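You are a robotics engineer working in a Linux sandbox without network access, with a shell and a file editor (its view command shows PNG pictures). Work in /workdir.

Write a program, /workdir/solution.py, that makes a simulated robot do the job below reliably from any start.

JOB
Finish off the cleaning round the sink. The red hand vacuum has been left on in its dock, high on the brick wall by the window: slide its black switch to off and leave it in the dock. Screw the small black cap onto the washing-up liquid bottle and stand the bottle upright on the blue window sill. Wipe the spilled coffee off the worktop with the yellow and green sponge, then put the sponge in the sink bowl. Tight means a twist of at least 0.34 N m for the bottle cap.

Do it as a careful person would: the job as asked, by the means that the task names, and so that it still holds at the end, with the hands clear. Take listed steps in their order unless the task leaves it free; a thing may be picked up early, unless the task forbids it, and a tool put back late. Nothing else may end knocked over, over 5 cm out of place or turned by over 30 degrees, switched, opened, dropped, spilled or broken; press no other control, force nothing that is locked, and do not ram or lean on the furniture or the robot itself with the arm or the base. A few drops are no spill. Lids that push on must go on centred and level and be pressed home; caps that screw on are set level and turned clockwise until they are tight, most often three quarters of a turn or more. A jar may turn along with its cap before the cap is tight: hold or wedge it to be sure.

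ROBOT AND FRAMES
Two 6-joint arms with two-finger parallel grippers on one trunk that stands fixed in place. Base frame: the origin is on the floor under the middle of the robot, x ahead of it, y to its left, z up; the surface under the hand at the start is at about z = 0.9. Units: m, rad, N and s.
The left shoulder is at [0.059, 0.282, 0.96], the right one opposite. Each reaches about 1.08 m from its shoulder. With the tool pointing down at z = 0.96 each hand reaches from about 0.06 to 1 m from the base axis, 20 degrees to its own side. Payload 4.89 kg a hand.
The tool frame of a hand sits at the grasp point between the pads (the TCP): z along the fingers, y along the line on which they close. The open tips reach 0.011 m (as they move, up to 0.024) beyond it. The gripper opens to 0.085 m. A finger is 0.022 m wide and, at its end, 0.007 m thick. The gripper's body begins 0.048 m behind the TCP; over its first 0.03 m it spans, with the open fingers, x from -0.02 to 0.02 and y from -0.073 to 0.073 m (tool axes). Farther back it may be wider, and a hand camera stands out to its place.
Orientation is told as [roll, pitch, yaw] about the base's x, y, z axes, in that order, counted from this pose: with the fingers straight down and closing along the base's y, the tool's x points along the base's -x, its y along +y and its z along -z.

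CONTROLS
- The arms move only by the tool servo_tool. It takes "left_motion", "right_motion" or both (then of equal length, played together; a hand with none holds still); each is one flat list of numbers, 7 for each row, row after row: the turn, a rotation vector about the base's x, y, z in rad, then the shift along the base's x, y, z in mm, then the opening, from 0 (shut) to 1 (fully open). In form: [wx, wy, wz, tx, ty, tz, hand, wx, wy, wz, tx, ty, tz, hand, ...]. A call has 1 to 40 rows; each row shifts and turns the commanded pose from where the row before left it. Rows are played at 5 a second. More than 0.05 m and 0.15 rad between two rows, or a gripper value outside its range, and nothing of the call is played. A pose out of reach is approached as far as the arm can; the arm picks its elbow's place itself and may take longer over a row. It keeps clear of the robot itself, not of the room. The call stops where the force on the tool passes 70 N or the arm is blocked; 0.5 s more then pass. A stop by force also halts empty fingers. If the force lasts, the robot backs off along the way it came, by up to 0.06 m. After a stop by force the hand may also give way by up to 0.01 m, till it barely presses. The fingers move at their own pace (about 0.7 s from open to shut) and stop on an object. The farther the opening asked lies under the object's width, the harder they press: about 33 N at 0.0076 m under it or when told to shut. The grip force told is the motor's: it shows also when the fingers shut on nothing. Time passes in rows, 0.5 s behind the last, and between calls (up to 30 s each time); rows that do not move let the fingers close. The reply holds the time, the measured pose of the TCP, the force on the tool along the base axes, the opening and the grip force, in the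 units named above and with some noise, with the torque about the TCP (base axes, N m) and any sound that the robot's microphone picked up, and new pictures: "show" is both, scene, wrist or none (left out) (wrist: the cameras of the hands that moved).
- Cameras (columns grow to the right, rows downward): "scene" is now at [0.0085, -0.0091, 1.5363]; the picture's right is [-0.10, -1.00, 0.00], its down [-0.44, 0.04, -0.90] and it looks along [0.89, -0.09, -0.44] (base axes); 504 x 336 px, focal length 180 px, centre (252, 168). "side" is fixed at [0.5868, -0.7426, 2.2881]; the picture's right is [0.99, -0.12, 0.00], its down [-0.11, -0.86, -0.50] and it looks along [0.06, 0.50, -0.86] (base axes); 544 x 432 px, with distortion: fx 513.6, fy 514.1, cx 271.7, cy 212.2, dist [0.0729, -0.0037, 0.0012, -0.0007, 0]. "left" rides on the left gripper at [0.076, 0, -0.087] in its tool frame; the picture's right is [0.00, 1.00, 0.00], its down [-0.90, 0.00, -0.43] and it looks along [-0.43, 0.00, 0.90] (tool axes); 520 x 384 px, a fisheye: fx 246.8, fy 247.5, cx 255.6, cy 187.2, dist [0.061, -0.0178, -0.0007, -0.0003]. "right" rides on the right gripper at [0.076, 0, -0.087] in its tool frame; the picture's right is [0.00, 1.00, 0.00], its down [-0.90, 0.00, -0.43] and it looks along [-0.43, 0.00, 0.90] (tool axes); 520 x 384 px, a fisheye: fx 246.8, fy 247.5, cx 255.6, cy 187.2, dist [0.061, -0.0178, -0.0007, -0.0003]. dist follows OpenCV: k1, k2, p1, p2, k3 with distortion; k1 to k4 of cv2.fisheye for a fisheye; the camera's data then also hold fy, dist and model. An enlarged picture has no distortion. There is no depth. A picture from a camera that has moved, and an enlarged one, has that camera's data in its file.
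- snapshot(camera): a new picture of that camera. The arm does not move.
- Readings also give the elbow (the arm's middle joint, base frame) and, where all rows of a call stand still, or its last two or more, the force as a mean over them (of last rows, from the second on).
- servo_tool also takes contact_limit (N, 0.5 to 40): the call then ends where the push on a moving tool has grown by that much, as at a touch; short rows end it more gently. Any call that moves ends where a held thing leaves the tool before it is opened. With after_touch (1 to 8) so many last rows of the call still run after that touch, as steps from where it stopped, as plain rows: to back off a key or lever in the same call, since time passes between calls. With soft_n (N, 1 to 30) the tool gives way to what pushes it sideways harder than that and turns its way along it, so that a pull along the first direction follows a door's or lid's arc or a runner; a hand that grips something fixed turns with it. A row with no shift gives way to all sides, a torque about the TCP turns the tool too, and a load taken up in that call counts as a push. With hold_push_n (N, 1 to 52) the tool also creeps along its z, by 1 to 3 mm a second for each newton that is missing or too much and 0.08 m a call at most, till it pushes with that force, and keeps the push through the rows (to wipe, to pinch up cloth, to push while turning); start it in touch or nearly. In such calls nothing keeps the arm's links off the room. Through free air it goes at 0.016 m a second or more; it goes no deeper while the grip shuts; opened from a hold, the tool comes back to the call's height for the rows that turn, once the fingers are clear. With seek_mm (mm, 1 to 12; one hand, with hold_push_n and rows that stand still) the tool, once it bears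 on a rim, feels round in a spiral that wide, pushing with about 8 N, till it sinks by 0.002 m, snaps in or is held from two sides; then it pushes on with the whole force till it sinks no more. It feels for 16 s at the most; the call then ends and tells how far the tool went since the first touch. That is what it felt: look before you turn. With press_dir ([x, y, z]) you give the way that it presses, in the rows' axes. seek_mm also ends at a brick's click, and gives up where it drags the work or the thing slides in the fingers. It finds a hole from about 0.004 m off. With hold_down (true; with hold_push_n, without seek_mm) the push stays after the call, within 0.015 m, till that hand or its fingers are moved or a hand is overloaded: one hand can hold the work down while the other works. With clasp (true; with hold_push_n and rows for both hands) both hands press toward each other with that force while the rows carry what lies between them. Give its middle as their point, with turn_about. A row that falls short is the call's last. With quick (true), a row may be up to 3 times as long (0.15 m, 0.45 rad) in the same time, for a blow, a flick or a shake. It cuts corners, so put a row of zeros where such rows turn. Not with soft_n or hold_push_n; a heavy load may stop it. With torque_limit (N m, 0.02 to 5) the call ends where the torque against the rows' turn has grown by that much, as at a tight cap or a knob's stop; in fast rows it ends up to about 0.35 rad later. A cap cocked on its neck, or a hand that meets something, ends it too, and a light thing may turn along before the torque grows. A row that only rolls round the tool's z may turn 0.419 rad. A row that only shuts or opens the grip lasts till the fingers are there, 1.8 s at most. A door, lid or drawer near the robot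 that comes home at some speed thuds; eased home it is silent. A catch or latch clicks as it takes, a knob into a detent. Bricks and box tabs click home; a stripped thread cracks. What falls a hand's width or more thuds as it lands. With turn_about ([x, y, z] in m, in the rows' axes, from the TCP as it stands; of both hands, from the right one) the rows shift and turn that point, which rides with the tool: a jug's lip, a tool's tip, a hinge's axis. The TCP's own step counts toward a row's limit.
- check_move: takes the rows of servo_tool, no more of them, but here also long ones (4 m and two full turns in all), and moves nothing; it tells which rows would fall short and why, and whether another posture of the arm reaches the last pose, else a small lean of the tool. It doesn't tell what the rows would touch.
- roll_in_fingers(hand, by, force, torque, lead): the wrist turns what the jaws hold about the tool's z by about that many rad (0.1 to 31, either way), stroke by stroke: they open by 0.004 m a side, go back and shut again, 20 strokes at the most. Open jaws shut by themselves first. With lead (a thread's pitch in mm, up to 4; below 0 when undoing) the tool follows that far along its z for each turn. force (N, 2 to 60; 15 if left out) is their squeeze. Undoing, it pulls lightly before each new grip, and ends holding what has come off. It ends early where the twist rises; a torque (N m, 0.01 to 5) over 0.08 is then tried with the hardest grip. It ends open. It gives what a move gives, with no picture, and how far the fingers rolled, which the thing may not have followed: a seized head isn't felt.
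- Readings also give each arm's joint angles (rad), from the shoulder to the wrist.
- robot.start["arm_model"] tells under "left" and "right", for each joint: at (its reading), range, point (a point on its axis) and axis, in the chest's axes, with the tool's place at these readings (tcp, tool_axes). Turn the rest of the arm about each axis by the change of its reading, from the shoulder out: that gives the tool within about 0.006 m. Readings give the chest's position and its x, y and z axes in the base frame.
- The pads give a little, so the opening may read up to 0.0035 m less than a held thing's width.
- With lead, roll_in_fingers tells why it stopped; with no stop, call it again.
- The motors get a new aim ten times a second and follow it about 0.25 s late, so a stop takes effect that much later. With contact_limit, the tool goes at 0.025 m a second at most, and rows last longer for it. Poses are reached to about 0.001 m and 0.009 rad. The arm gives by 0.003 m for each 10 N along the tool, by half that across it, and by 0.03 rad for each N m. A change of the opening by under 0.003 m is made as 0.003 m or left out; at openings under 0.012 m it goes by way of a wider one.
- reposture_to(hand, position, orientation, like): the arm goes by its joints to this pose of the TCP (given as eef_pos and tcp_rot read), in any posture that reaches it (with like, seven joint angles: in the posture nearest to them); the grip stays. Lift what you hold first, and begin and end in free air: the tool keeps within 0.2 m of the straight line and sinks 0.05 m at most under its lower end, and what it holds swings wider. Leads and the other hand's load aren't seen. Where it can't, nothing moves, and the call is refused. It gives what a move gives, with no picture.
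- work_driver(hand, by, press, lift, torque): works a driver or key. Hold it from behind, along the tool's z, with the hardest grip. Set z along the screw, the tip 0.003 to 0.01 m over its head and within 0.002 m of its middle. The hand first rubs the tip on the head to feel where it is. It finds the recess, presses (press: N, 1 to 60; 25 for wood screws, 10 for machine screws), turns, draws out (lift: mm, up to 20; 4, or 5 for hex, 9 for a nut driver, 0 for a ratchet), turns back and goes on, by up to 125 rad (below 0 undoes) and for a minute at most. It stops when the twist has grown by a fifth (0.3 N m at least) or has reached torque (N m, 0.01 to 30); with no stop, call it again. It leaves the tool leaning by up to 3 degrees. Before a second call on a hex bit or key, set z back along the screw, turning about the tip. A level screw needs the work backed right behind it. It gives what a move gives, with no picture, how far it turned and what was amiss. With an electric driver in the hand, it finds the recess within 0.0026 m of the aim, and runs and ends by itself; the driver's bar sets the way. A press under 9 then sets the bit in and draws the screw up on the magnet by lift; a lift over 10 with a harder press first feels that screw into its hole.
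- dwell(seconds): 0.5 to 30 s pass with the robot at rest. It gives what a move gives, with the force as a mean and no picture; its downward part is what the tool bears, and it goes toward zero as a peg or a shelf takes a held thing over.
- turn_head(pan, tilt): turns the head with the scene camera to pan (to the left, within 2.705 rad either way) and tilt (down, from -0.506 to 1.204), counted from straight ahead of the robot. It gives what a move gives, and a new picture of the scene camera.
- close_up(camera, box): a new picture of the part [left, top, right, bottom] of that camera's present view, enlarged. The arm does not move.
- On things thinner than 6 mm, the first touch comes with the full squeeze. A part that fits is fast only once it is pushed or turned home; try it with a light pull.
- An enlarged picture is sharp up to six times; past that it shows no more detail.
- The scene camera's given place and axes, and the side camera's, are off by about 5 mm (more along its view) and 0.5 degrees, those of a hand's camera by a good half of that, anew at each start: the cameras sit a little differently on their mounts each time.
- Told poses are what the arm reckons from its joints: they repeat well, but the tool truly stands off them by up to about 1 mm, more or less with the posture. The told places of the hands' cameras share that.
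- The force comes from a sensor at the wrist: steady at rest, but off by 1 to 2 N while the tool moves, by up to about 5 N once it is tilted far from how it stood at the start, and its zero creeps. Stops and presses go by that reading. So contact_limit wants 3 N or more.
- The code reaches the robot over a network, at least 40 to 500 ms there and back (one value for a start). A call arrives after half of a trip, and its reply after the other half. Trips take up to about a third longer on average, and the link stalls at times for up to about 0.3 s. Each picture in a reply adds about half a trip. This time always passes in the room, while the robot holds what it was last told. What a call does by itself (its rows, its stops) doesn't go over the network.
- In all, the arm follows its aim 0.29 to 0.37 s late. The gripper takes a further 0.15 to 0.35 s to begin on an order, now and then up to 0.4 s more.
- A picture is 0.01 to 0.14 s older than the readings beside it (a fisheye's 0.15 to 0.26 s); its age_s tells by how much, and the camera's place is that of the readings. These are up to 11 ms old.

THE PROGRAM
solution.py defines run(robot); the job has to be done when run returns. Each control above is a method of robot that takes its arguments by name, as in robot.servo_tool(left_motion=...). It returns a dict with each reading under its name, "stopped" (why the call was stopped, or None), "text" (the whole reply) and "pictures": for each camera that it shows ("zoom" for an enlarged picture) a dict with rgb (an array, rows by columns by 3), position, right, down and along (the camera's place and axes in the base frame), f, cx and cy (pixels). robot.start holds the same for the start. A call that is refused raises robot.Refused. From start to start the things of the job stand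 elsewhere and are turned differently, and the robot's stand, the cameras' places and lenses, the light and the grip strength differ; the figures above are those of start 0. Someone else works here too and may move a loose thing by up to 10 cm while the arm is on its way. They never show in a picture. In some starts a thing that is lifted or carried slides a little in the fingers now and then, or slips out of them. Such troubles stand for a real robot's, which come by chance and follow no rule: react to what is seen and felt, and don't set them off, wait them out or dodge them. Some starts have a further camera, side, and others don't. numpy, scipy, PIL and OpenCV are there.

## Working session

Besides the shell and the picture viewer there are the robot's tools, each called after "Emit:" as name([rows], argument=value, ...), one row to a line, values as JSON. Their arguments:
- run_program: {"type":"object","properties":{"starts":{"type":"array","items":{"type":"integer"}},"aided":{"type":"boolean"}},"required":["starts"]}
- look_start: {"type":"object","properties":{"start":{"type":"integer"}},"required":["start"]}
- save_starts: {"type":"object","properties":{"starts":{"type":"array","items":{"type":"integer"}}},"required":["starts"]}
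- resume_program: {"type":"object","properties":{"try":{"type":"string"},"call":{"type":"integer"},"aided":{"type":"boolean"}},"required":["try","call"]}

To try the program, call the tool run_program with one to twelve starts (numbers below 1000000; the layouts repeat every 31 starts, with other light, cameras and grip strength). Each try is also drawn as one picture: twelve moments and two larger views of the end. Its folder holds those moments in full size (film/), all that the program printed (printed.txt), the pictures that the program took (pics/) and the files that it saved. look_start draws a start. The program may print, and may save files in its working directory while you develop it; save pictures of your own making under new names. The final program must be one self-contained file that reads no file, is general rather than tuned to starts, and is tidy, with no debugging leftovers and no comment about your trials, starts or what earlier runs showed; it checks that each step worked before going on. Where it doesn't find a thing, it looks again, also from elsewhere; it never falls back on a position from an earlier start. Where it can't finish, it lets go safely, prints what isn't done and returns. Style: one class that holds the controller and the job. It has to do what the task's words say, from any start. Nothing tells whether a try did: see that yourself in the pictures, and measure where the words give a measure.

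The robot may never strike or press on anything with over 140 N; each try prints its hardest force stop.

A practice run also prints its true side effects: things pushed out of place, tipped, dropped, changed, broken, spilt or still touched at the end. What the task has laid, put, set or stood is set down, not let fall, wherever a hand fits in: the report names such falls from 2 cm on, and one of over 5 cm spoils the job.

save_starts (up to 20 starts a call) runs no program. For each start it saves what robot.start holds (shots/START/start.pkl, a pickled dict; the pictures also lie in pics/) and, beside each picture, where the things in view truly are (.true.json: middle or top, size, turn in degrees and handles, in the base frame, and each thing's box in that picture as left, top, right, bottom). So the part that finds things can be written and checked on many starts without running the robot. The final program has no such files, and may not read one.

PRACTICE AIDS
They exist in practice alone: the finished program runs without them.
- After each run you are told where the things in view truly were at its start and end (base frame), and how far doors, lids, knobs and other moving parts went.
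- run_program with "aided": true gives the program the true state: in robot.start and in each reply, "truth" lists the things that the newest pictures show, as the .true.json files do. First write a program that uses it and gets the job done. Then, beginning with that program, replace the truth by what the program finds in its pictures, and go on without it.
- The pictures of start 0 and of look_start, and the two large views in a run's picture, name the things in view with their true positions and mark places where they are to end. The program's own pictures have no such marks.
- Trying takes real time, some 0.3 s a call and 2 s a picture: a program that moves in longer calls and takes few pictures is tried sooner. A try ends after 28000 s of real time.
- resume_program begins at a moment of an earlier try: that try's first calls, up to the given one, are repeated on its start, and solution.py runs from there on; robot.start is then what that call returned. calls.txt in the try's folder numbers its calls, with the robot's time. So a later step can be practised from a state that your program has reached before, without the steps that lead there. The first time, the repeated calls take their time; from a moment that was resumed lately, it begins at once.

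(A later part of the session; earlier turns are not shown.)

```bash
cd /workdir && sed -n 330,740p solution.py
```

```text
    outward = []
    for way in circle(32):
        skirt, rim = (shifted(np.float32(way[0] * x + way[1] * y), way * CAP_RADIUS / pitch) for x, y in slopes)
        outward.append(np.where(toward @ way > 0, np.maximum(skirt, rim), rim) ** 3)
    sectors = np.reshape(outward, (8, 4) + top.shape).mean(1)
    edge = np.sort([cv2.GaussianBlur(sector, (0, 0), 0.0008 / pitch) for sector in sectors], 0)[1:6].mean(0)
    size = 2 * int((0.85 * CAP_RADIUS - per_pixel) / pitch) + 1
    disc = cv2.getStructuringElement(cv2.MORPH_ELLIPSE, (size, size)).astype(np.float32)
    face = np.nan_to_num(top - np.percentile(light, 70), nan=1.0)
    mean, square = (cv2.filter2D(image, -1, disc / disc.sum()) for image in (face, face ** 2))
    return edge - np.sqrt(np.maximum(square - mean ** 2, 0)) - 0.5 * np.maximum(mean + 0.4, 0)


def best_place(likeness, view, foot, half, pitch):
    """The place within half of foot at which a likeness is highest, and its value there."""
    feet = level_grid(foot, half + 0.02, pitch)
    score = np.where(np.abs(feet - foot).max(-1) <= half, likeness(view, feet), -1)
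    cell = np.unravel_index(np.argmax(score), score.shape)
    return feet[cell], float(score[cell])


def outline_contrast(view, image, points, band):
    """Along the convex outline of the points, how much higher the image is just inside than just outside."""
    hull = cv2.convexHull(project(view, points).astype(np.float32))[:, 0]
    hull = np.vstack([hull, hull[:1]])
    run = np.r_[0, np.cumsum(np.linalg.norm(np.diff(hull, axis=0), axis=1))]
    edge = np.stack([np.interp(np.linspace(0, run[-1], 100, endpoint=False), run, hull[:, k]) for k in (0, 1)], -1)
    normal = (np.roll(edge, -1, 0) - np.roll(edge, 1, 0))[:, ::-1] * [1, -1]
    normal /= np.linalg.norm(normal, axis=1, keepdims=True) + 1e-9
    inside, outside = read(view, image, np.array([edge - band * normal, edge + band * normal]))
    return np.nan_to_num(inside - outside)


def fit_bottle(view, stands):
    """Of these stands (foot, heading of the long side), the one whose pale green outline fits best, and how well."""
    colour = log_colour(view)
    green, light = colour @ GREEN, colour.mean(-1)
    tints, edges = np.zeros((2, len(stands)))
    for index, (foot, yaw) in enumerate(stands):
        per_mm = view['f'] / np.linalg.norm(view['position'] - foot - 0.1 * UP) / 1000
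        oval = circle(24) * [1, BOTTLE_FLATNESS, 0] @ about_z(yaw).T
        points = np.vstack([foot + oval * half + height * UP for height, half in BOTTLE_PROFILE])
        tints[index] = np.tanh(outline_contrast(view, green, points, 1.5 + 3 * per_mm) / 0.05).mean()
        edges[index] = np.tanh(np.abs(outline_contrast(view, light, points, 1 + per_mm)) / 0.2).mean()
    best = np.argmax(tints + 0.5 * edges)
    return stands[best], float(tints[best])


def bottle_stands_at(view, foot, yaw):
    """Whether a view from the side shows the bottle upright at this place."""
    across = heading(yaw + 90)
    return fit_bottle(view, [(foot + step * across, yaw) for step in np.linspace(-0.008, 0.008, 9)])[1] > 0.3


def find_bottle(view, foot, half, capped):
    """The bottle standing upright within half of foot, as its foot and heading; None if it isn't seen."""
    feet = level_grid(foot, half + 0.02, 0.001)
    top = cap_likeness(view, feet + (CAPPED_HEIGHT - CAP_HEIGHT) * UP) if capped else collar_likeness(view, feet)
    green = log_colour(view) @ GREEN
    size = 0.02 * view['f'] / np.linalg.norm(view['position'] - foot - 0.1 * UP)
    green = np.tanh((green - cv2.GaussianBlur(green, (0, 0), 2.5 * size)) / 0.04)
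    green = cv2.GaussianBlur(green, (0, 0), 0.5 * size)
    body = np.mean([np.nan_to_num(sample(view, green, feet + height * UP)) for height in (0.045, 0.085, 0.125)], 0)
    best, found = 0.65, None
    for cell in peaks(top + body, 5, 15):
        stand, fit = fit_bottle(view, [(feet[cell], yaw) for yaw in range(0, 180, 5)])
        if top[cell] > 0.18 and fit > 0.28 and min(top[cell], 0.5) + fit > best:
            best, found = min(top[cell], 0.5) + fit, stand
    return found


def find_cap(view, foot, half, least):
    """The cap standing within half of foot, as its foot and a heading; None if nothing is at least so like it."""
    feet = level_grid(foot, half + 0.02, 0.001)
    score = cap_likeness(view, feet)
    for cell in peaks(score, 3, 41):
        if score[cell] > least and gap(feet[cell], WASTE_KNOB) > 0.03:
            return on_counter(feet[cell]), 0.0
    return None


def find_sponge(view, foot, half):
    """The sponge lying green side up within half of foot, as its foot and heading; None if it isn't seen."""
    pitch = 0.002
    grid = level_grid(foot + SPONGE_HEIGHT * UP, half + 0.07, pitch)
    colour = log_colour(view)
    green = np.nan_to_num(np.clip((sample(view, colour[..., 1] - colour[..., 0], grid) + 0.05) / 0.4, 0, 1), nan=0.3)
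    cells = level_grid(np.zeros(3), 0.07, pitch)
    best, found = 0.5, None
    for yaw in range(0, 180, 4):
        beyond = (np.abs(cells @ about_z(yaw))[..., :2] - SPONGE_HALF).max(-1)
        inside, around = (beyond < -0.001) & (beyond > -0.015), (beyond > 0.001) & (beyond < 0.012)
        score = cv2.filter2D(green, -1, inside / inside.sum() - around / around.sum())
        cell = np.unravel_index(np.argmax(score), score.shape)
        if score[cell] > best:
            best, found = score[cell], (at_height(grid[cell], foot[2]), float(yaw))
    return found


def find_coffee(view, middle, half, least):
    """The points within half of middle that lie in brown patches of at least this area; None if there are none."""
    pitch = 0.002
    grid = level_grid(middle, half, pitch)
    colour = sample(view, log_colour(view, 1.2), grid)
    red, green, blue = np.moveaxis(np.nan_to_num(colour - np.nanmedian(colour, (0, 1))), -1, 0)
    brown = ((red - blue > 0.25) & (red - green > 0.08) & (green - blue > 0.08)).astype(np.uint8)
    _, labels, patches, _ = cv2.connectedComponentsWithStats(brown)
    points = grid[(labels > 0) & (patches[labels, cv2.CC_STAT_AREA] >= least / pitch ** 2)]
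    return points if len(points) else None


def find_switch(view, near, half):
    """Where the black switch on the red handle appears on the upright plane through near; None if it isn't seen."""
    pitch = 0.0005
    grid = near + level_grid(np.zeros(3), half + 0.03, pitch)[..., [2, 1, 0]]
    colour = log_colour(view, 0.6)
    red = np.nan_to_num(np.clip((sample(view, colour[..., 0] - colour[..., 1], grid) - 0.2) / 0.5, 0, 1), nan=0.4)

    def box(height, width, up=0.0, left=0.0):
        size = (2 * int(width / pitch / 2) + 1, 2 * int(height / pitch / 2) + 1)
        return shifted(cv2.blur(red, size), (up / pitch, left / pitch))

    ends = np.minimum(box(0.012, 0.012, up=0.022), box(0.012, 0.012, up=-0.022))
    sides = (box(0.024, 0.004, left=0.0125) + box(0.024, 0.004, left=-0.0125)) / 2
    score = 0.7 * ends + 0.3 * sides - box(0.030, 0.019)
    cell = np.unravel_index(np.argmax(score), score.shape)
    return grid[cell] if score[cell] > 0.45 else None


def blue_share(view, points):
    """At how many of these points a view shows the sill's blue paint, as a share of all."""
    colour = log_colour(view)
    return float(np.mean(sample(view, colour[..., 2] - colour[..., 0], points) > 0.15))


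# Grasps. Each gives the poses on the way in, the grasp itself last.

def neck_grasp(foot, yaw):
    grasp = pose_at(foot + NECK_HEIGHT * UP - FINGERTIP * tool(yaw, 30)[:, 2], yaw, 30)
    return [offset(grasp, up=0.09), offset(grasp, up=0.04), grasp]


def body_grasp(foot, yaw, tilt):
    grasp = offset(pose_at(foot, yaw, tilt), up=BODY_GRIP, back=0.006)
    return [offset(grasp, up=0.14, back=0.12), offset(grasp, back=0.08), grasp]


def cap_grasp(foot, yaw):
    grasp = pose_at(foot + CAP_GRIP * UP, yaw)
    return [offset(grasp, up=0.20), offset(grasp, up=0.08), grasp]


def sponge_grasp(foot, yaw, tilt):
    grasp = pose_at(foot + 0.007 * UP - (FINGERTIP - 0.001) * tool(yaw, tilt)[:, 2], yaw, tilt)
    return [offset(grasp, up=0.19), offset(grasp, up=0.08), grasp]


def steps_through(axes, poses):
    """The turns and shifts that take a hand, which has these axes at the first pose, through the others."""
    turned = [axes] + [tool(*pose[3:]) for pose in poses[1:]]
    turns = [rotation_vector(after @ before.T) for before, after in zip(turned, turned[1:])]
    return list(zip(turns, np.diff(poses, axis=0)[:, :3]))


def way_round(start, end, things):
    """The points of a short way over the drainboard on which the bottle misses these things (place, radius)."""
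    def free(a, b):
        return all(gap_to_line(place, a, b) > min(radius + 0.048, gap(place, a) - 0.001, gap(place, b) - 0.001)
                   for place, radius in things)

    if free(start, end):
        return [end]
    corners = [corner for corner in level_grid(DRAINBOARD_MIDDLE, (0.20, 0.14), 0.02).reshape(-1, 3)
               if all(gap(place, corner) > radius + 0.05 for place, radius in things)
               and free(start, corner) and free(corner, end)]
    if not corners:
        raise Trouble('there is no free way for the bottle')
    return [min(corners, key=lambda corner: gap(start, corner) + gap(corner, end)), end]


class Trouble(Exception):
    """A step did not come out as it should."""


class SinkCleaner:
    """The robot's controls, in the room frame, and the job that is done with them."""

    def __init__(self, robot):
        self.robot, self.now = robot, dict(robot.start)
        self.origin, self.turn = np.zeros(3), np.eye(3)
        self.opening = {LEFT: 1.0, RIGHT: 1.0}
        self.bottle_left_at = self.sill_spot = self.spill = None
        self.sponge_tilt = 0.0

    # Readings

    def call(self, name, **arguments):
        reply = getattr(self.robot, name)(**arguments)
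        self.now.update(reply)
        return reply

    def to_room(self, points):
        return (np.asarray(points) - self.origin) @ self.turn

    def axes(self, hand):
        return self.turn.T @ Rotation.from_euler('xyz', self.now[f'{hand}_tcp_rot']).as_matrix() @ DOWN

    def pose(self, hand):
        _, closing, fingers = self.axes(hand).T
        yaw = np.degrees(np.arctan2(-closing[0], closing[1]))
        tilt = np.degrees(np.arctan2(fingers @ heading(yaw), -fingers[2]))
        return pose_at(self.to_room(self.now[f'{hand}_eef_pos']), yaw, tilt)

    def width(self, hand):
        return self.now[f'{hand}_width']

    def force(self, hand):
        """The force on a hand at rest; its zero drifts, so only changes of it tell anything."""
        return np.array(self.call('dwell', seconds=0.6)[f'{hand}_mean force']) @ self.turn

    # Room for the arms

    def chest(self):
        return self.to_room(self.now['chest position']), self.turn.T @ np.transpose(self.now['chest axes'])

    def arm_balls(self, hand):
        """Balls that enclose an arm as it stands."""
        middle, axes = self.chest()
        joints = arm_chain(self.robot.start['arm_model'][hand], self.now[f'{hand}_joint angles'])[0]
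        return np.vstack([link_balls(joints @ axes.T + middle), hand_balls(self.pose(hand), self.width(hand) / 0.085)])

    def balls_at(self, hand, pose, opening):
        """Balls that would enclose an arm at a pose; None if that is out of reach."""
        middle, axes = self.chest()
        model = self.robot.start['arm_model'][hand]
        joints = joint_points(model, (pose[:3] - middle) @ axes, axes.T @ tool(*pose[3:]), pose[3])
        return None if joints is None else np.vstack([link_balls(joints @ axes.T + middle), hand_balls(pose, opening)])

    def room_at(self, hand, poses, opening, others=()):
        """The least clearance that an arm would have at these poses."""
        arms = [self.balls_at(hand, pose, opening) for pose in poses]
        return -1.0 if any(balls is None for balls in arms) else clearance(np.vstack(arms), others)

    @staticmethod
    def roomiest(choices, room):
        """The first of these choices that leaves plenty of room, or else the one that leaves the most."""
        most, best = 0.002, None
        for choice in choices:
            free = room(choice)
            if free > 0.015:
                return choice
            if free > most:
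                most, best = free, choice
        if best is None:
            raise Trouble('there is no room for the hand')
        return best

    # Motion

    def motion(self, hand, steps):
        """The rows for steps, each a turn (rotation vector) and a shift."""
        rows = [[*self.turn @ turn, *self.turn @ shift * 1000, self.opening[hand]] for turn, shift in steps]
        return {f'{hand}_motion': np.ravel(rows).tolist()}

    def play(self, hand, steps, **options):
        return self.call('servo_tool', **self.motion(hand, steps), **options)

    def reaches(self, hand, poses):
        """Whether the robot finds these poses, one after the other, in a hand's reach."""
        steps = steps_through(self.axes(hand), [self.pose(hand), *poses])
        return 'every row is in reach' in self.robot.check_move(**self.motion(hand, steps))['text']

    def move(self, hand, goal, step=0.04, **options):
        """Moves straight to a pose in steps of at most this length; tells whether the robot stopped on the way.

        A plain move eases in and out; one that feels its way, with options, goes at an even pace."""
        start = self.pose(hand)
        way = goal - start
        count = int(max(np.linalg.norm(way[:3]) / step, np.hypot(*way[3:]) / 6.5) * (1.0 if options else 1.5)) + 1
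        legs = -(-count // 40)
        shares = np.linspace(0, 1, -(-count // legs) + 1)
        if not options:
            shares = shares ** 2 * (3 - 2 * shares)
        for leg in range(legs):
            steps = steps_through(self.axes(hand), start + np.outer(leg + shares, way) / legs)
            if self.play(hand, steps, **options)['stopped']:
                return True
        return False

    def go(self, hand, goal, step=0.04):
        """Moves through free air and makes sure that the hand got there."""
        if self.move(hand, goal, step):
            raise Trouble(f'the {hand} hand was stopped: {self.now["stopped"]}')
        miss = np.abs(self.pose(hand) - goal)
        if miss[:3].max() > 0.006 or miss[3:].max() > 3:
            raise Trouble(f'the {hand} hand fell short of its aim')

    def ease(self, hand, goal):
        """Goes the last stretch to a grasp, ready to stop at a touch."""
        if self.move(hand, goal, step=0.005, contact_limit=8):
            raise Trouble(f'the {hand} hand met something on its way in')

    def touch_down(self, hand, depth):
        """Lowers a hand gently by at most this depth; tells whether it met something."""
        return self.move(hand, offset(self.pose(hand), up=-depth), step=0.002, contact_limit=4)

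    def grip(self, hand, opening):
        self.opening[hand] = opening
        self.play(hand, [STILL])

    def check_grip(self, hand, least, most, name):
        if not least < self.width(hand) < most:
            raise Trouble(f'the {name} is not in the fingers')

    def withdraw(self, hand):
        """Opens a hand, draws it clear of what it held and takes it to its resting pose."""
        pose = self.pose(hand)
        sideways = pose[4] > 45
        if self.opening[hand] < 0.7:
            self.grip(hand, 1.0 if sideways or hand == RIGHT else 0.7)
        if sideways and pose[2] < 1.09:
            self.move(hand, offset(pose, back=0.09), step=0.025)
            self.move(hand, offset(pose, up=0.12, back=0.12))
        elif pose[2] < 1.125:
            self.move(hand, offset(pose, up=1.135 - pose[2]), step=0.025)
        self.opening[hand] = 1.0
        self.move(hand, REST[hand])

    # Looking

    def view(self, picture, camera, hidden=()):
        """A picture with its camera in the room frame, and a mask of where the robot and hidden are not in the way."""
        view = dict(picture, position=self.to_room(picture['position']))
        view.update({name: np.array(picture[name]) @ self.turn for name in ('right', 'down', 'along')})
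        raised = [ball for hand in (LEFT, RIGHT) if hand != camera for ball in self.arm_balls(hand) if ball[2] > 1.08]
        view['clear'] = clear_pixels(view, [*raised, *hidden], self.opening.get(camera))
        return view

    def look(self, camera, hidden=()):
        return self.view(self.call('snapshot', camera=camera)['pictures'][camera], camera, hidden)

    def enlarge(self, camera, view, point, size):
        """A new view of this much round a point, from a camera that has not moved since it gave view."""
        middle, half = project(view, point), size / 2 * view['f'] / np.linalg.norm(point - view['position'])
        box = np.clip([middle - half, middle + half], 0, view['rgb'].shape[1::-1])
        return self.view(self.call('close_up', camera=camera, box=box.ravel().tolist())['pictures']['zoom'], camera)

    def look_with_head(self, pan, tilt):
        picture = self.call('turn_head', pan=float(pan), tilt=float(tilt))['pictures']['scene']
        return self.view(picture, 'scene')

    def search(self, hand, find, name, hidden=()):
        """Looks from one lookout after another until find gives something."""
        for lookout in LOOKOUTS[hand]:
            self.go(hand, lookout)
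            found = find(self.look(hand, hidden))
            if found is not None:
                return found
        raise Trouble(f'the {name} was not found')

    def approach(self, hand, thing, grasp, find, name):
        """Takes a hand to its grasp of a thing (foot, heading), finding it anew at each pose on the way in."""
        for index in range(2):
            self.go(hand, grasp(*thing)[index])
            seen = find(self.look(hand), thing[0], index)
            if seen is None or gap(seen[0], thing[0]) > 0.02:
                raise Trouble(f'the {name} is no longer where it was seen')
            thing = seen
        self.ease(hand, grasp(*thing)[-1])
        return thing

    def find_room(self):
        """Fixes the room frame on the sink."""
        views = [self.view(self.robot.start['pictures'][camera], camera) for camera in ('scene', LEFT, RIGHT)]
        found = find_sink(views)
        for pan in (0.0, 0.35, -0.35):
            if found is None:
                views.append(self.look_with_head(pan, 0.75))
                found = find_sink(views)
        if found is None:
            raise Trouble('the sink was not found')
        self.origin, self.turn = found[0], about_z(found[1])

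    # The vacuum

    def spot_switch(self):
        """Roughly where the switch is, by the head's camera."""
        way = self.turn @ DOCK + self.origin - self.robot.start['pictures']['scene']['position']
        for aside in (0.0, 0.3, -0.3):
            view = self.look_with_head(np.arctan2(way[1], way[0]) + aside, -0.1)
            found = find_switch(self.enlarge('scene', view, DOCK, 0.3), DOCK, 0.1)
            if found is not None:
                return found
        raise Trouble('the switch was not found')

    def sight_switch(self, lookout, near):
        """The line from the right hand's camera to the switch, as two points."""
        self.go(RIGHT, lookout)
        view = self.look(RIGHT)
        found = find_switch(view, near, 0.03)
        if found is None:
            raise Trouble('the switch is not seen from near by')
        return view['position'], found

    def slide_switch(self, switch):
        """Feels for the handle over the switch and wipes the shut fingertips down it; tells whether it clicked."""
        tip = tool(*POINTING) @ [0.011, 0.0, 0.024]
        self.go(RIGHT, pose_at(switch + [-0.012, 0.0, 0.026] - tip, *POINTING))
        if not self.move(RIGHT, self.pose(RIGHT) + pose_at([0.045, 0.0, 0.0]), step=0.002, contact_limit=3):
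            raise Trouble('the handle of the vacuum was not felt')
        self.go(RIGHT, self.pose(RIGHT) - pose_at([0.008, 0.0, 0.0]))
```

```bash
cd /workdir && sed -n 740,1146p solution.py
```

```text
        self.go(RIGHT, self.pose(RIGHT) - pose_at([0.008, 0.0, 0.0]))
        idle, clicked = self.force(RIGHT)[2], False
        for _ in range(24):
            reply = self.play(RIGHT, [(np.zeros(3), np.array([-0.00015, 0.0, -0.0015]))])
            clicked = 'click' in reply['text']
            if clicked or reply['stopped'] or reply['right_contact_force'][2] - idle > 15:
                break
        self.go(RIGHT, offset(self.pose(RIGHT), up=0.004, back=0.012))
        return clicked

    def switch_off_vacuum(self):
        near = self.spot_switch()
        self.opening[RIGHT] = 0.0
        self.go(RIGHT, UNDER_DOCK)
        try:
            aside, ahead = (pose_at(near + shift, *POINTING) for shift in ([-0.12, 0.07, 0.0], [-0.08, -0.04, 0.02]))
            sights = [self.sight_switch(aside, near), self.sight_switch(ahead, near)]
            switch, miss = crossing(sights)
            if miss > 0.005 or abs(switch[0] - near[0]) > 0.03:
                raise Trouble('the views of the switch do not agree')
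            clicked = self.slide_switch(switch)
            drop = sights[1][1][2] - self.sight_switch(ahead, near)[1][2]
            if drop < (0.003 if clicked else 0.006):
                raise Trouble('the switch has not moved down')
        finally:
            self.move(RIGHT, offset(self.pose(RIGHT), back=0.04))
            self.move(RIGHT, UNDER_DOCK)
            self.call('turn_head', pan=0.0, tilt=0.5)

    # The bottle

    def search_bottle(self, capped):
        foot, yaw = self.search(LEFT, lambda view: find_bottle(view, DRAINBOARD_MIDDLE, 0.27, capped), 'bottle')
        return on_counter(foot), yaw

    def look_down_on_bottle(self, foot, capped):
        """Takes the left hand over the bottle, which should stand within 5 cm of foot, and finds it from there."""
        self.go(LEFT, pose_at(foot + 0.26 * UP))
        found = find_bottle(self.look(LEFT), foot, 0.05, capped)
        if found is None:
            raise Trouble('the bottle is no longer where it was')
        return found

    def cap_room(self, cap, yaw, others):
        """The room for the left hand to take the cap with this yaw, and with a quarter turn less."""
        poses = [cap_grasp(cap, yaw - turn)[-1] for turn in (0, 45, 90)] + cap_grasp(cap, yaw - 90)[:2]
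        return self.room_at(LEFT, poses, 0.7, others)

    def work_room(self, spot, yaw, cap):
        """The room for both hands to work on the bottle at this spot, held along yaw, and to fetch the cap."""
        hold = body_grasp(spot, yaw, 65)
        room = min(gap(spot, cap) - 0.08, self.room_at(RIGHT, hold, 1.0, [*cap + 0.01 * UP, 0.018]),
                   self.room_at(LEFT, [pose_at(spot + 0.185 * UP, turn) for turn in range(-150, 151, 60)], 0.7))
        if room > 0:
            others = np.vstack([bottle_balls(spot), self.balls_at(RIGHT, hold[-1], 0.5)])
            room = min(room, max(self.cap_room(cap, turn, others) for turn in CAP_YAWS))
        return room if room <= 0 or self.reaches(RIGHT, hold) else -1.0

    def lift_bottle(self, height, idle):
        """Lifts the left hand a little; tells whether it then bears the bottle."""
        self.go(LEFT, offset(self.pose(LEFT), up=height), step=0.006)
        return self.force(LEFT)[2] < idle - 1.0

    def set_bottle_down(self, depth):
        """Lowers the left hand, by at most this depth, until what lies under the bottle has taken its weight."""
        if self.width(LEFT) < 0.008:
            return
        lowest, laden = self.pose(LEFT)[2] - depth, self.force(LEFT)[2]
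        for _ in range(4):
            if not self.touch_down(LEFT, self.pose(LEFT)[2] - lowest) or self.force(LEFT)[2] > laden + 1.3:
                return

    def shift_bottle(self, bottle, spot, facing, cap=None):
        """Moves the bottle by its neck, just clear of the top, to a spot, and turns its long side to facing.

        cap is where the cap lies, or None once it is on the bottle."""
        turn = fold(facing - bottle[1])
        yaw = self.roomiest(
            sorted(range(-50, 71, 10), key=lambda yaw: abs(yaw - 10) + 0.9 * abs(yaw + turn - 10)),
            lambda yaw: self.room_at(LEFT, neck_grasp(bottle[0], yaw) + neck_grasp(spot, yaw + turn), 0.7))
        self.opening[LEFT] = 0.7
        foot, long_side = self.approach(LEFT, bottle, lambda foot, _: neck_grasp(foot, yaw),
                                        lambda view, foot, _: find_bottle(view, foot, 0.03, cap is None), 'bottle')
        turn = fold(facing - long_side, turn)
        way = way_round(foot, spot, FITTINGS + ([] if cap is None else [(cap, CAP_RADIUS)]))
        idle = self.force(LEFT)[2]
        self.grip(LEFT, 0.0)
        self.check_grip(LEFT, 0.008, 0.032, 'bottle')
        try:
            if not self.lift_bottle(0.009, idle):
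                raise Trouble('the bottle did not come up')
            for point in way:
                self.go(LEFT, neck_grasp(at_height(point, foot[2] + 0.009), yaw)[-1], step=0.015)
            self.go(LEFT, neck_grasp(at_height(spot, foot[2] + 0.009), yaw + turn)[-1])
        finally:
            self.set_bottle_down(0.016)
        self.grip(LEFT, 0.7)
        self.go(LEFT, offset(self.pose(LEFT), up=0.07), step=0.025)

    def hold_bottle(self, spot, facing, cap):
        """Takes hold of the bottle's body with the right hand while the left looks on from above; gives its foot."""
        foot, long_side = self.look_down_on_bottle(spot, capped=False)
        long_side = fold(long_side, facing)
        yaws = np.linspace(np.clip(long_side, -10, 50), facing, 4)
        yaw = self.roomiest(yaws, lambda yaw: self.work_room(foot, yaw, cap))
        if abs(long_side - yaw) > 20:
            raise Trouble('the bottle stands askew')
        above, before, grasp = body_grasp(foot, yaw, 65)
        self.go(RIGHT, above)
        self.go(RIGHT, before)
        if gap(self.look_down_on_bottle(foot, capped=False)[0], foot) > 0.008:
            raise Trouble('the bottle has been moved')
        self.ease(RIGHT, grasp)
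        self.grip(RIGHT, 0.0)
        self.check_grip(RIGHT, 0.033, 0.052, 'bottle')
        return foot

    def measure_neck(self, foot):
        """The bottle's axis, seen with the hand turned both ways so that the error of the camera's mount cancels."""
        seen = []
        for yaw in (90, -90):
            self.go(LEFT, pose_at(foot + 0.233 * UP, yaw))
            view = self.enlarge(LEFT, self.look(LEFT), foot + COLLAR_HEIGHT * UP, 0.07)
            place, likeness = best_place(collar_likeness, view, foot, 0.012, 0.00025)
            if likeness < 0.18:
                raise Trouble('the neck of the bottle is not seen')
            seen.append(place)
        return np.mean(seen, 0)

    def take_cap(self, cap, bottle):
        """Picks the cap up, after centring it between the fingers from two sides; gives where it stood."""
        others = np.vstack([bottle_balls(bottle), self.arm_balls(RIGHT)])
        yaw = self.roomiest(CAP_YAWS, lambda yaw: self.cap_room(cap, yaw, others))
        self.opening[LEFT] = 0.7
        cap, _ = self.approach(LEFT, (cap, 0.0), lambda foot, _: cap_grasp(foot, yaw - 90),
                               lambda view, foot, near: find_cap(view, foot, 0.02, 0.22 if near else 0.4), 'cap')
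        self.grip(LEFT, 0.0)
        self.check_grip(LEFT, 0.02, 0.034, 'cap')
        self.grip(LEFT, 0.6)
        self.go(LEFT, cap_grasp(cap, yaw)[-1])
        self.grip(LEFT, 0.0)
        self.check_grip(LEFT, 0.025, 0.031, 'cap')
        return cap_grasp(cap, yaw)

    def seat_cap(self, foot):
        """Sets the cap down over the neck, feeling round if it lands on the rim; tells whether it went on."""
        seated = foot[2] + CAPPED_HEIGHT - CAP_HEIGHT + CAP_GRIP + 0.003
        self.go(LEFT, pose_at(at_height(foot, seated + 0.04), SCREW_YAWS[0]))
        self.go(LEFT, pose_at(at_height(foot, seated + 0.02), SCREW_YAWS[0]), step=0.015)
        idle = self.force(LEFT)
        if not self.touch_down(LEFT, 0.034):
            raise Trouble('the cap did not meet the neck')
        self.play(LEFT, [STILL] * 10, hold_push_n=8)
        if self.pose(LEFT)[2] > seated + 0.006:
            self.play(LEFT, [STILL] * 3, hold_push_n=8, seek_mm=6)
        self.check_grip(LEFT, 0.025, 0.031, 'cap')
        for _ in range(4):
            side_load = at_height(self.force(LEFT) - idle, 0.0)
            if np.linalg.norm(side_load) < 1.5:
                break
            self.play(LEFT, [(np.zeros(3), 0.0005 * side_load)])
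        return self.pose(LEFT)[2] < seated + 0.006

    def twist_cap(self, angle):
        """Turns the cap clockwise by this angle (rad), pressing lightly on it; gives the twist that it then takes."""
        count = int(abs(angle) / 0.11) + 1
        reply = self.play(LEFT, [(-angle / count * UP, np.zeros(3))] * count, hold_push_n=5)
        self.check_grip(LEFT, 0.025, 0.031, 'cap')
        return reply['left_wrist_torque'][2]

    def screw_cap(self, idle):
        """Turns the cap until its twist, counted from idle, is tight; tells whether it ran down its thread before."""
        twist, turned = 0.0, 0.0
        while twist < TIGHT and turned < 4 * np.pi:
            if self.pose(LEFT)[3] < SCREW_YAWS[1]:
                self.grip(LEFT, 0.6)
                self.go(LEFT, pose_at(self.pose(LEFT)[:3], SCREW_YAWS[0]))
                self.grip(LEFT, 0.0)
            angle = 0.3 if twist < 0.1 else 0.06
            twist, turned = self.twist_cap(angle) - idle, turned + angle
        if twist >= TIGHT and turned < 2.0:
            self.twist_cap(-turned)
        return twist >= TIGHT and turned >= 2.0

    def lift_cap(self):
        """Lifts the cap a little, without tugging at it; tells whether it came."""
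        return not self.move(LEFT, offset(self.pose(LEFT), up=0.025), step=0.004, contact_limit=8)

    def cap_bottle(self):
        bottle = self.search_bottle(capped=False)
        cap, _ = self.search(LEFT, lambda view: find_cap(view, DRAINBOARD_MIDDLE, 0.27, 0.48), 'cap',
                             bottle_balls(bottle[0]))
        spot, facing = self.roomiest(WORK_SPOTS, lambda choice: self.work_room(*choice, cap))
        if gap(bottle[0], spot) > 0.012 or abs(fold(bottle[1] - facing)) > 15:
            self.shift_bottle(bottle, spot, facing, cap)
        foot = self.bottle_left_at = self.measure_neck(self.hold_bottle(spot, facing, cap))
        above, _, grasp = self.take_cap(cap, foot)
        try:
            self.go(LEFT, above, step=0.03)
            idle = self.now['left_wrist_torque'][2]
            for _ in range(3):
                if self.seat_cap(foot) and self.screw_cap(idle):
                    return
                if not self.lift_cap():
                    break
            raise Trouble('the cap does not run on its thread')
        except Trouble:
            if self.width(LEFT) > 0.02 and self.lift_cap():
                self.move(LEFT, above)
                self.move(LEFT, offset(grasp, up=0.012))
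                self.touch_down(LEFT, 0.025)
            raise

    def free_spot_on_sill(self):
        """A spot on the sill that the left hand's camera shows to be bare."""
        for lookout in SILL_LOOKOUTS:
            self.go(LEFT, lookout)
            view = self.look(LEFT)
            for spot in SILL_SPOTS:
                if blue_share(view, level_grid(spot, (0.02, 0.05), 0.002)) > 0.7:
                    return spot
        raise Trouble('no free spot is seen on the sill')

    def take_capped_bottle(self, halfway):
        """Grips the bottle's body from in front, on the way from the work spot to halfway; gives the idle force."""
        try:
            foot, long_side = self.look_down_on_bottle(self.bottle_left_at, capped=True)
        except Trouble:
            foot, long_side = self.look_down_on_bottle(self.search_bottle(capped=True)[0], capped=True)
        if gap_to_line(foot, WORK_SPOT, halfway) > 0.03 or abs(fold(long_side - 5)) > 35:
            self.shift_bottle((foot, long_side), WORK_SPOT, 5)
            foot, long_side = self.look_down_on_bottle(WORK_SPOT, capped=True)
        self.bottle_left_at = foot
        above, before, grasp = body_grasp(foot, np.clip(fold(long_side), -20, 20), 60)
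        self.go(LEFT, above)
        self.go(LEFT, before)
        if not bottle_stands_at(self.look(LEFT), foot, long_side):
            raise Trouble('the bottle has been moved')
        self.ease(LEFT, grasp)
        idle = self.force(LEFT)[2]
        self.grip(LEFT, 0.0)
        self.check_grip(LEFT, 0.033, 0.052, 'bottle')
        return idle

    def carry_to_sill(self, halfway, spot):
        """Carries the bottle low to halfway, feels there how it hangs in the fingers, and lifts it over the spot."""
        def holding(place, up):
            return offset(body_grasp(place, 0, 60)[-1], up=up)

        self.go(LEFT, holding(halfway, 0.013), step=0.025)
        self.set_bottle_down(0.02)
        self.bottle_left_at = halfway
        sunk = self.pose(LEFT)[2] - holding(halfway, 0.0)[2]
        if sunk > 0.009:
            raise Trouble('the bottle has sunk in the fingers')
        over = holding(spot, sunk + 0.022)
        self.go(LEFT, offset(over, back=0.1), step=0.02)
        free = self.force(LEFT)[0]
        met = self.move(LEFT, over, step=0.005, contact_limit=4) or self.force(LEFT)[0] < free - 2.0
        self.check_grip(LEFT, 0.008, 0.052, 'bottle')
        if gap(self.pose(LEFT), over) > 0.03:
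            self.go(LEFT, offset(self.pose(LEFT), up=0.012, back=0.015), step=0.008)
            self.go(LEFT, offset(over, up=0.012, back=gap(halfway, spot)), step=0.015)
            raise Trouble('the bottle hangs too low to clear the edge of the sill')
        if met:
            self.go(LEFT, offset(self.pose(LEFT), back=0.007))  # off the window frame

    def stand_bottle_on_sill(self):
        if self.sill_spot is None:
            self.sill_spot = self.free_spot_on_sill()
        spot = self.sill_spot
        halfway = on_counter(spot - [0.2, 0.0, 0.0])
        idle = self.take_capped_bottle(halfway)
        try:
            if not self.lift_bottle(0.013, idle):
                raise Trouble('the bottle did not come up')
            self.carry_to_sill(halfway, spot)
        finally:
            self.set_bottle_down(0.085)
        self.grip(LEFT, 1.0)
        self.go(LEFT, offset(self.pose(LEFT), back=0.1), step=0.025)
        view = self.look(LEFT)
        leaning = blue_share(view, level_grid(at_height(spot, WORKTOP), 0.008, 0.002)) < 0.5  # it hides the sill's face
        if leaning or not bottle_stands_at(view, spot, 0.0):
            raise Trouble('the bottle is not seen standing on the sill')

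    # The sponge

    def holds_sponge(self):
        pressed = self.width(RIGHT) > 0.085 * SPONGE_GRIP + 0.001 or self.now['right_grasp_force'] > 4
        return self.opening[RIGHT] == SPONGE_GRIP and pressed

    def check_sponge(self):
        if not self.holds_sponge():
            raise Trouble('the sponge is not in the fingers')

    def take_sponge(self):
        self.opening[RIGHT] = 1.0
        foot, long_side = self.search(RIGHT, lambda view: find_sponge(view, RIGHT_WORKTOP, 0.25), 'sponge')
        yaw, tilt = self.roomiest([(fold(long_side, middle), tilt) for tilt in (0, 15, 30) for middle in (0, -60, 60)],
                                  lambda choice: self.room_at(RIGHT, sponge_grasp(foot, *choice), 1.0))
        self.approach(RIGHT, (foot, long_side), lambda foot, long_side: sponge_grasp(foot, fold(long_side, yaw), tilt),
                      lambda view, foot, _: find_sponge(view, foot, 0.03), 'sponge')
        self.grip(RIGHT, SPONGE_GRIP)
        self.sponge_tilt = tilt
        self.go(RIGHT, offset(self.pose(RIGHT), up=0.025), step=0.012)
        self.check_sponge()

    def sponge_pose(self, place, up):
        """The right hand's pose that holds the sponge, lying along x, this far over a place."""
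        return offset(sponge_grasp(place, 0.0, self.sponge_tilt)[-1], up=up)

    def coffee_left(self):
        """What is left of the spill, as the right hand sees it past the sponge."""
        middle = (self.spill.min(0) + self.spill.max(0)) / 2
        pose = pose_at(middle + [0.09, 0.0, 0.19])
        self.go(RIGHT, pose)
        sponge = [[*pose[:3] + [ahead, 0.0, -0.022], 0.034] for ahead in (-0.025, 0.0, 0.025)]
        return find_coffee(self.look(RIGHT, sponge), middle, 0.075, 6e-5)

    def wipe(self, coffee):
        """Wipes to and fro over these points, in lanes that overlap."""
        low, high = coffee.min(0), coffee.max(0)
        ends = [high[0] + 0.025, low[0] - 0.02]
        lanes = np.linspace(high[1] - 0.01, low[1] + 0.01, int((high[1] - low[1]) / 0.028) + 1)
        places = [np.array([ends[(lane + end) % 2], y, WORKTOP]) for lane, y in enumerate(lanes) for end in (0, 1)]
        self.go(RIGHT, self.sponge_pose(places[0], 0.02), step=0.03)
        if not self.touch_down(RIGHT, 0.035):
            raise Trouble('the sponge did not meet the worktop')
        for place in places[1:]:
            goal = self.sponge_pose(place, 0.0)
            goal[2] = self.pose(RIGHT)[2]
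            if self.move(RIGHT, goal, step=0.01, hold_push_n=6, press_dir=[0.0, 0.0, -1.0]):
                raise Trouble(f'the wiping was stopped: {self.now["stopped"]}')
        self.go(RIGHT, offset(self.pose(RIGHT), up=0.03), step=0.015)
        self.check_sponge()

    def wipe_coffee(self):
        if self.spill is None:
            self.spill = self.search(RIGHT, lambda view: find_coffee(view, RIGHT_WORKTOP, (0.22, 0.14), 3e-4), 'coffee')
        self.take_sponge()
        coffee = self.spill
        try:
            for _ in range(4):
                self.wipe(coffee)
                coffee = self.coffee_left()
                if coffee is None:
                    return
            raise Trouble('some coffee is left')
        except Trouble:
            self.put_sponge_down()
            raise

    def put_sponge_down(self):
        """Sets the sponge down on what lies under it, if it is still held."""
        if self.holds_sponge():
            self.touch_down(RIGHT, 0.3)

    def sees_sponge_in_bowl(self):
        self.opening[RIGHT] = 0.9
        self.go(RIGHT, pose_at(BOWL_SPOT + 0.28 * UP), step=0.03)
        return find_sponge(self.look(RIGHT), BOWL_SPOT, 0.1) is not None

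    def put_sponge_in_bowl(self):
        if not self.holds_sponge():
            if self.sees_sponge_in_bowl():
                return
            self.take_sponge()
        try:
            self.go(RIGHT, self.sponge_pose(at_height(BOWL_SPOT, WORKTOP), 0.04), step=0.03)
            self.go(RIGHT, self.sponge_pose(BOWL_SPOT, 0.02), step=0.025)
        finally:
            self.put_sponge_down()
        self.grip(RIGHT, 0.9)
        if not self.sees_sponge_in_bowl():
            raise Trouble('the sponge is not seen in the bowl')

    # The job

    def attempt(self, step, undone, tries=5, keep_hold=False):
        """Tries a step until it works, each time from a fresh look and with free hands; tells whether it did."""
        for _ in range(tries):
            try:
                step()
                trouble = None
            except (Trouble, self.robot.Refused) as error:
                trouble = error
            if trouble or not keep_hold:
                self.withdraw(LEFT)
                self.withdraw(RIGHT)
            if not trouble:
                return True
        print(f'Not done: {undone} ({trouble}).')
        return False

    def do_job(self):
        if not self.attempt(self.find_room, 'the whole job', tries=1, keep_hold=True):
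            return
        self.attempt(self.switch_off_vacuum, 'switching the vacuum off', tries=3)
        if self.attempt(self.cap_bottle, 'capping the bottle and standing it on the sill'):
            self.attempt(self.stand_bottle_on_sill, 'standing the bottle on the sill')
        self.attempt(self.wipe_coffee, 'wiping up the coffee', keep_hold=True)
        self.attempt(self.put_sponge_in_bowl, 'putting the sponge in the bowl')


def run(robot):
    SinkCleaner(robot).do_job()
```

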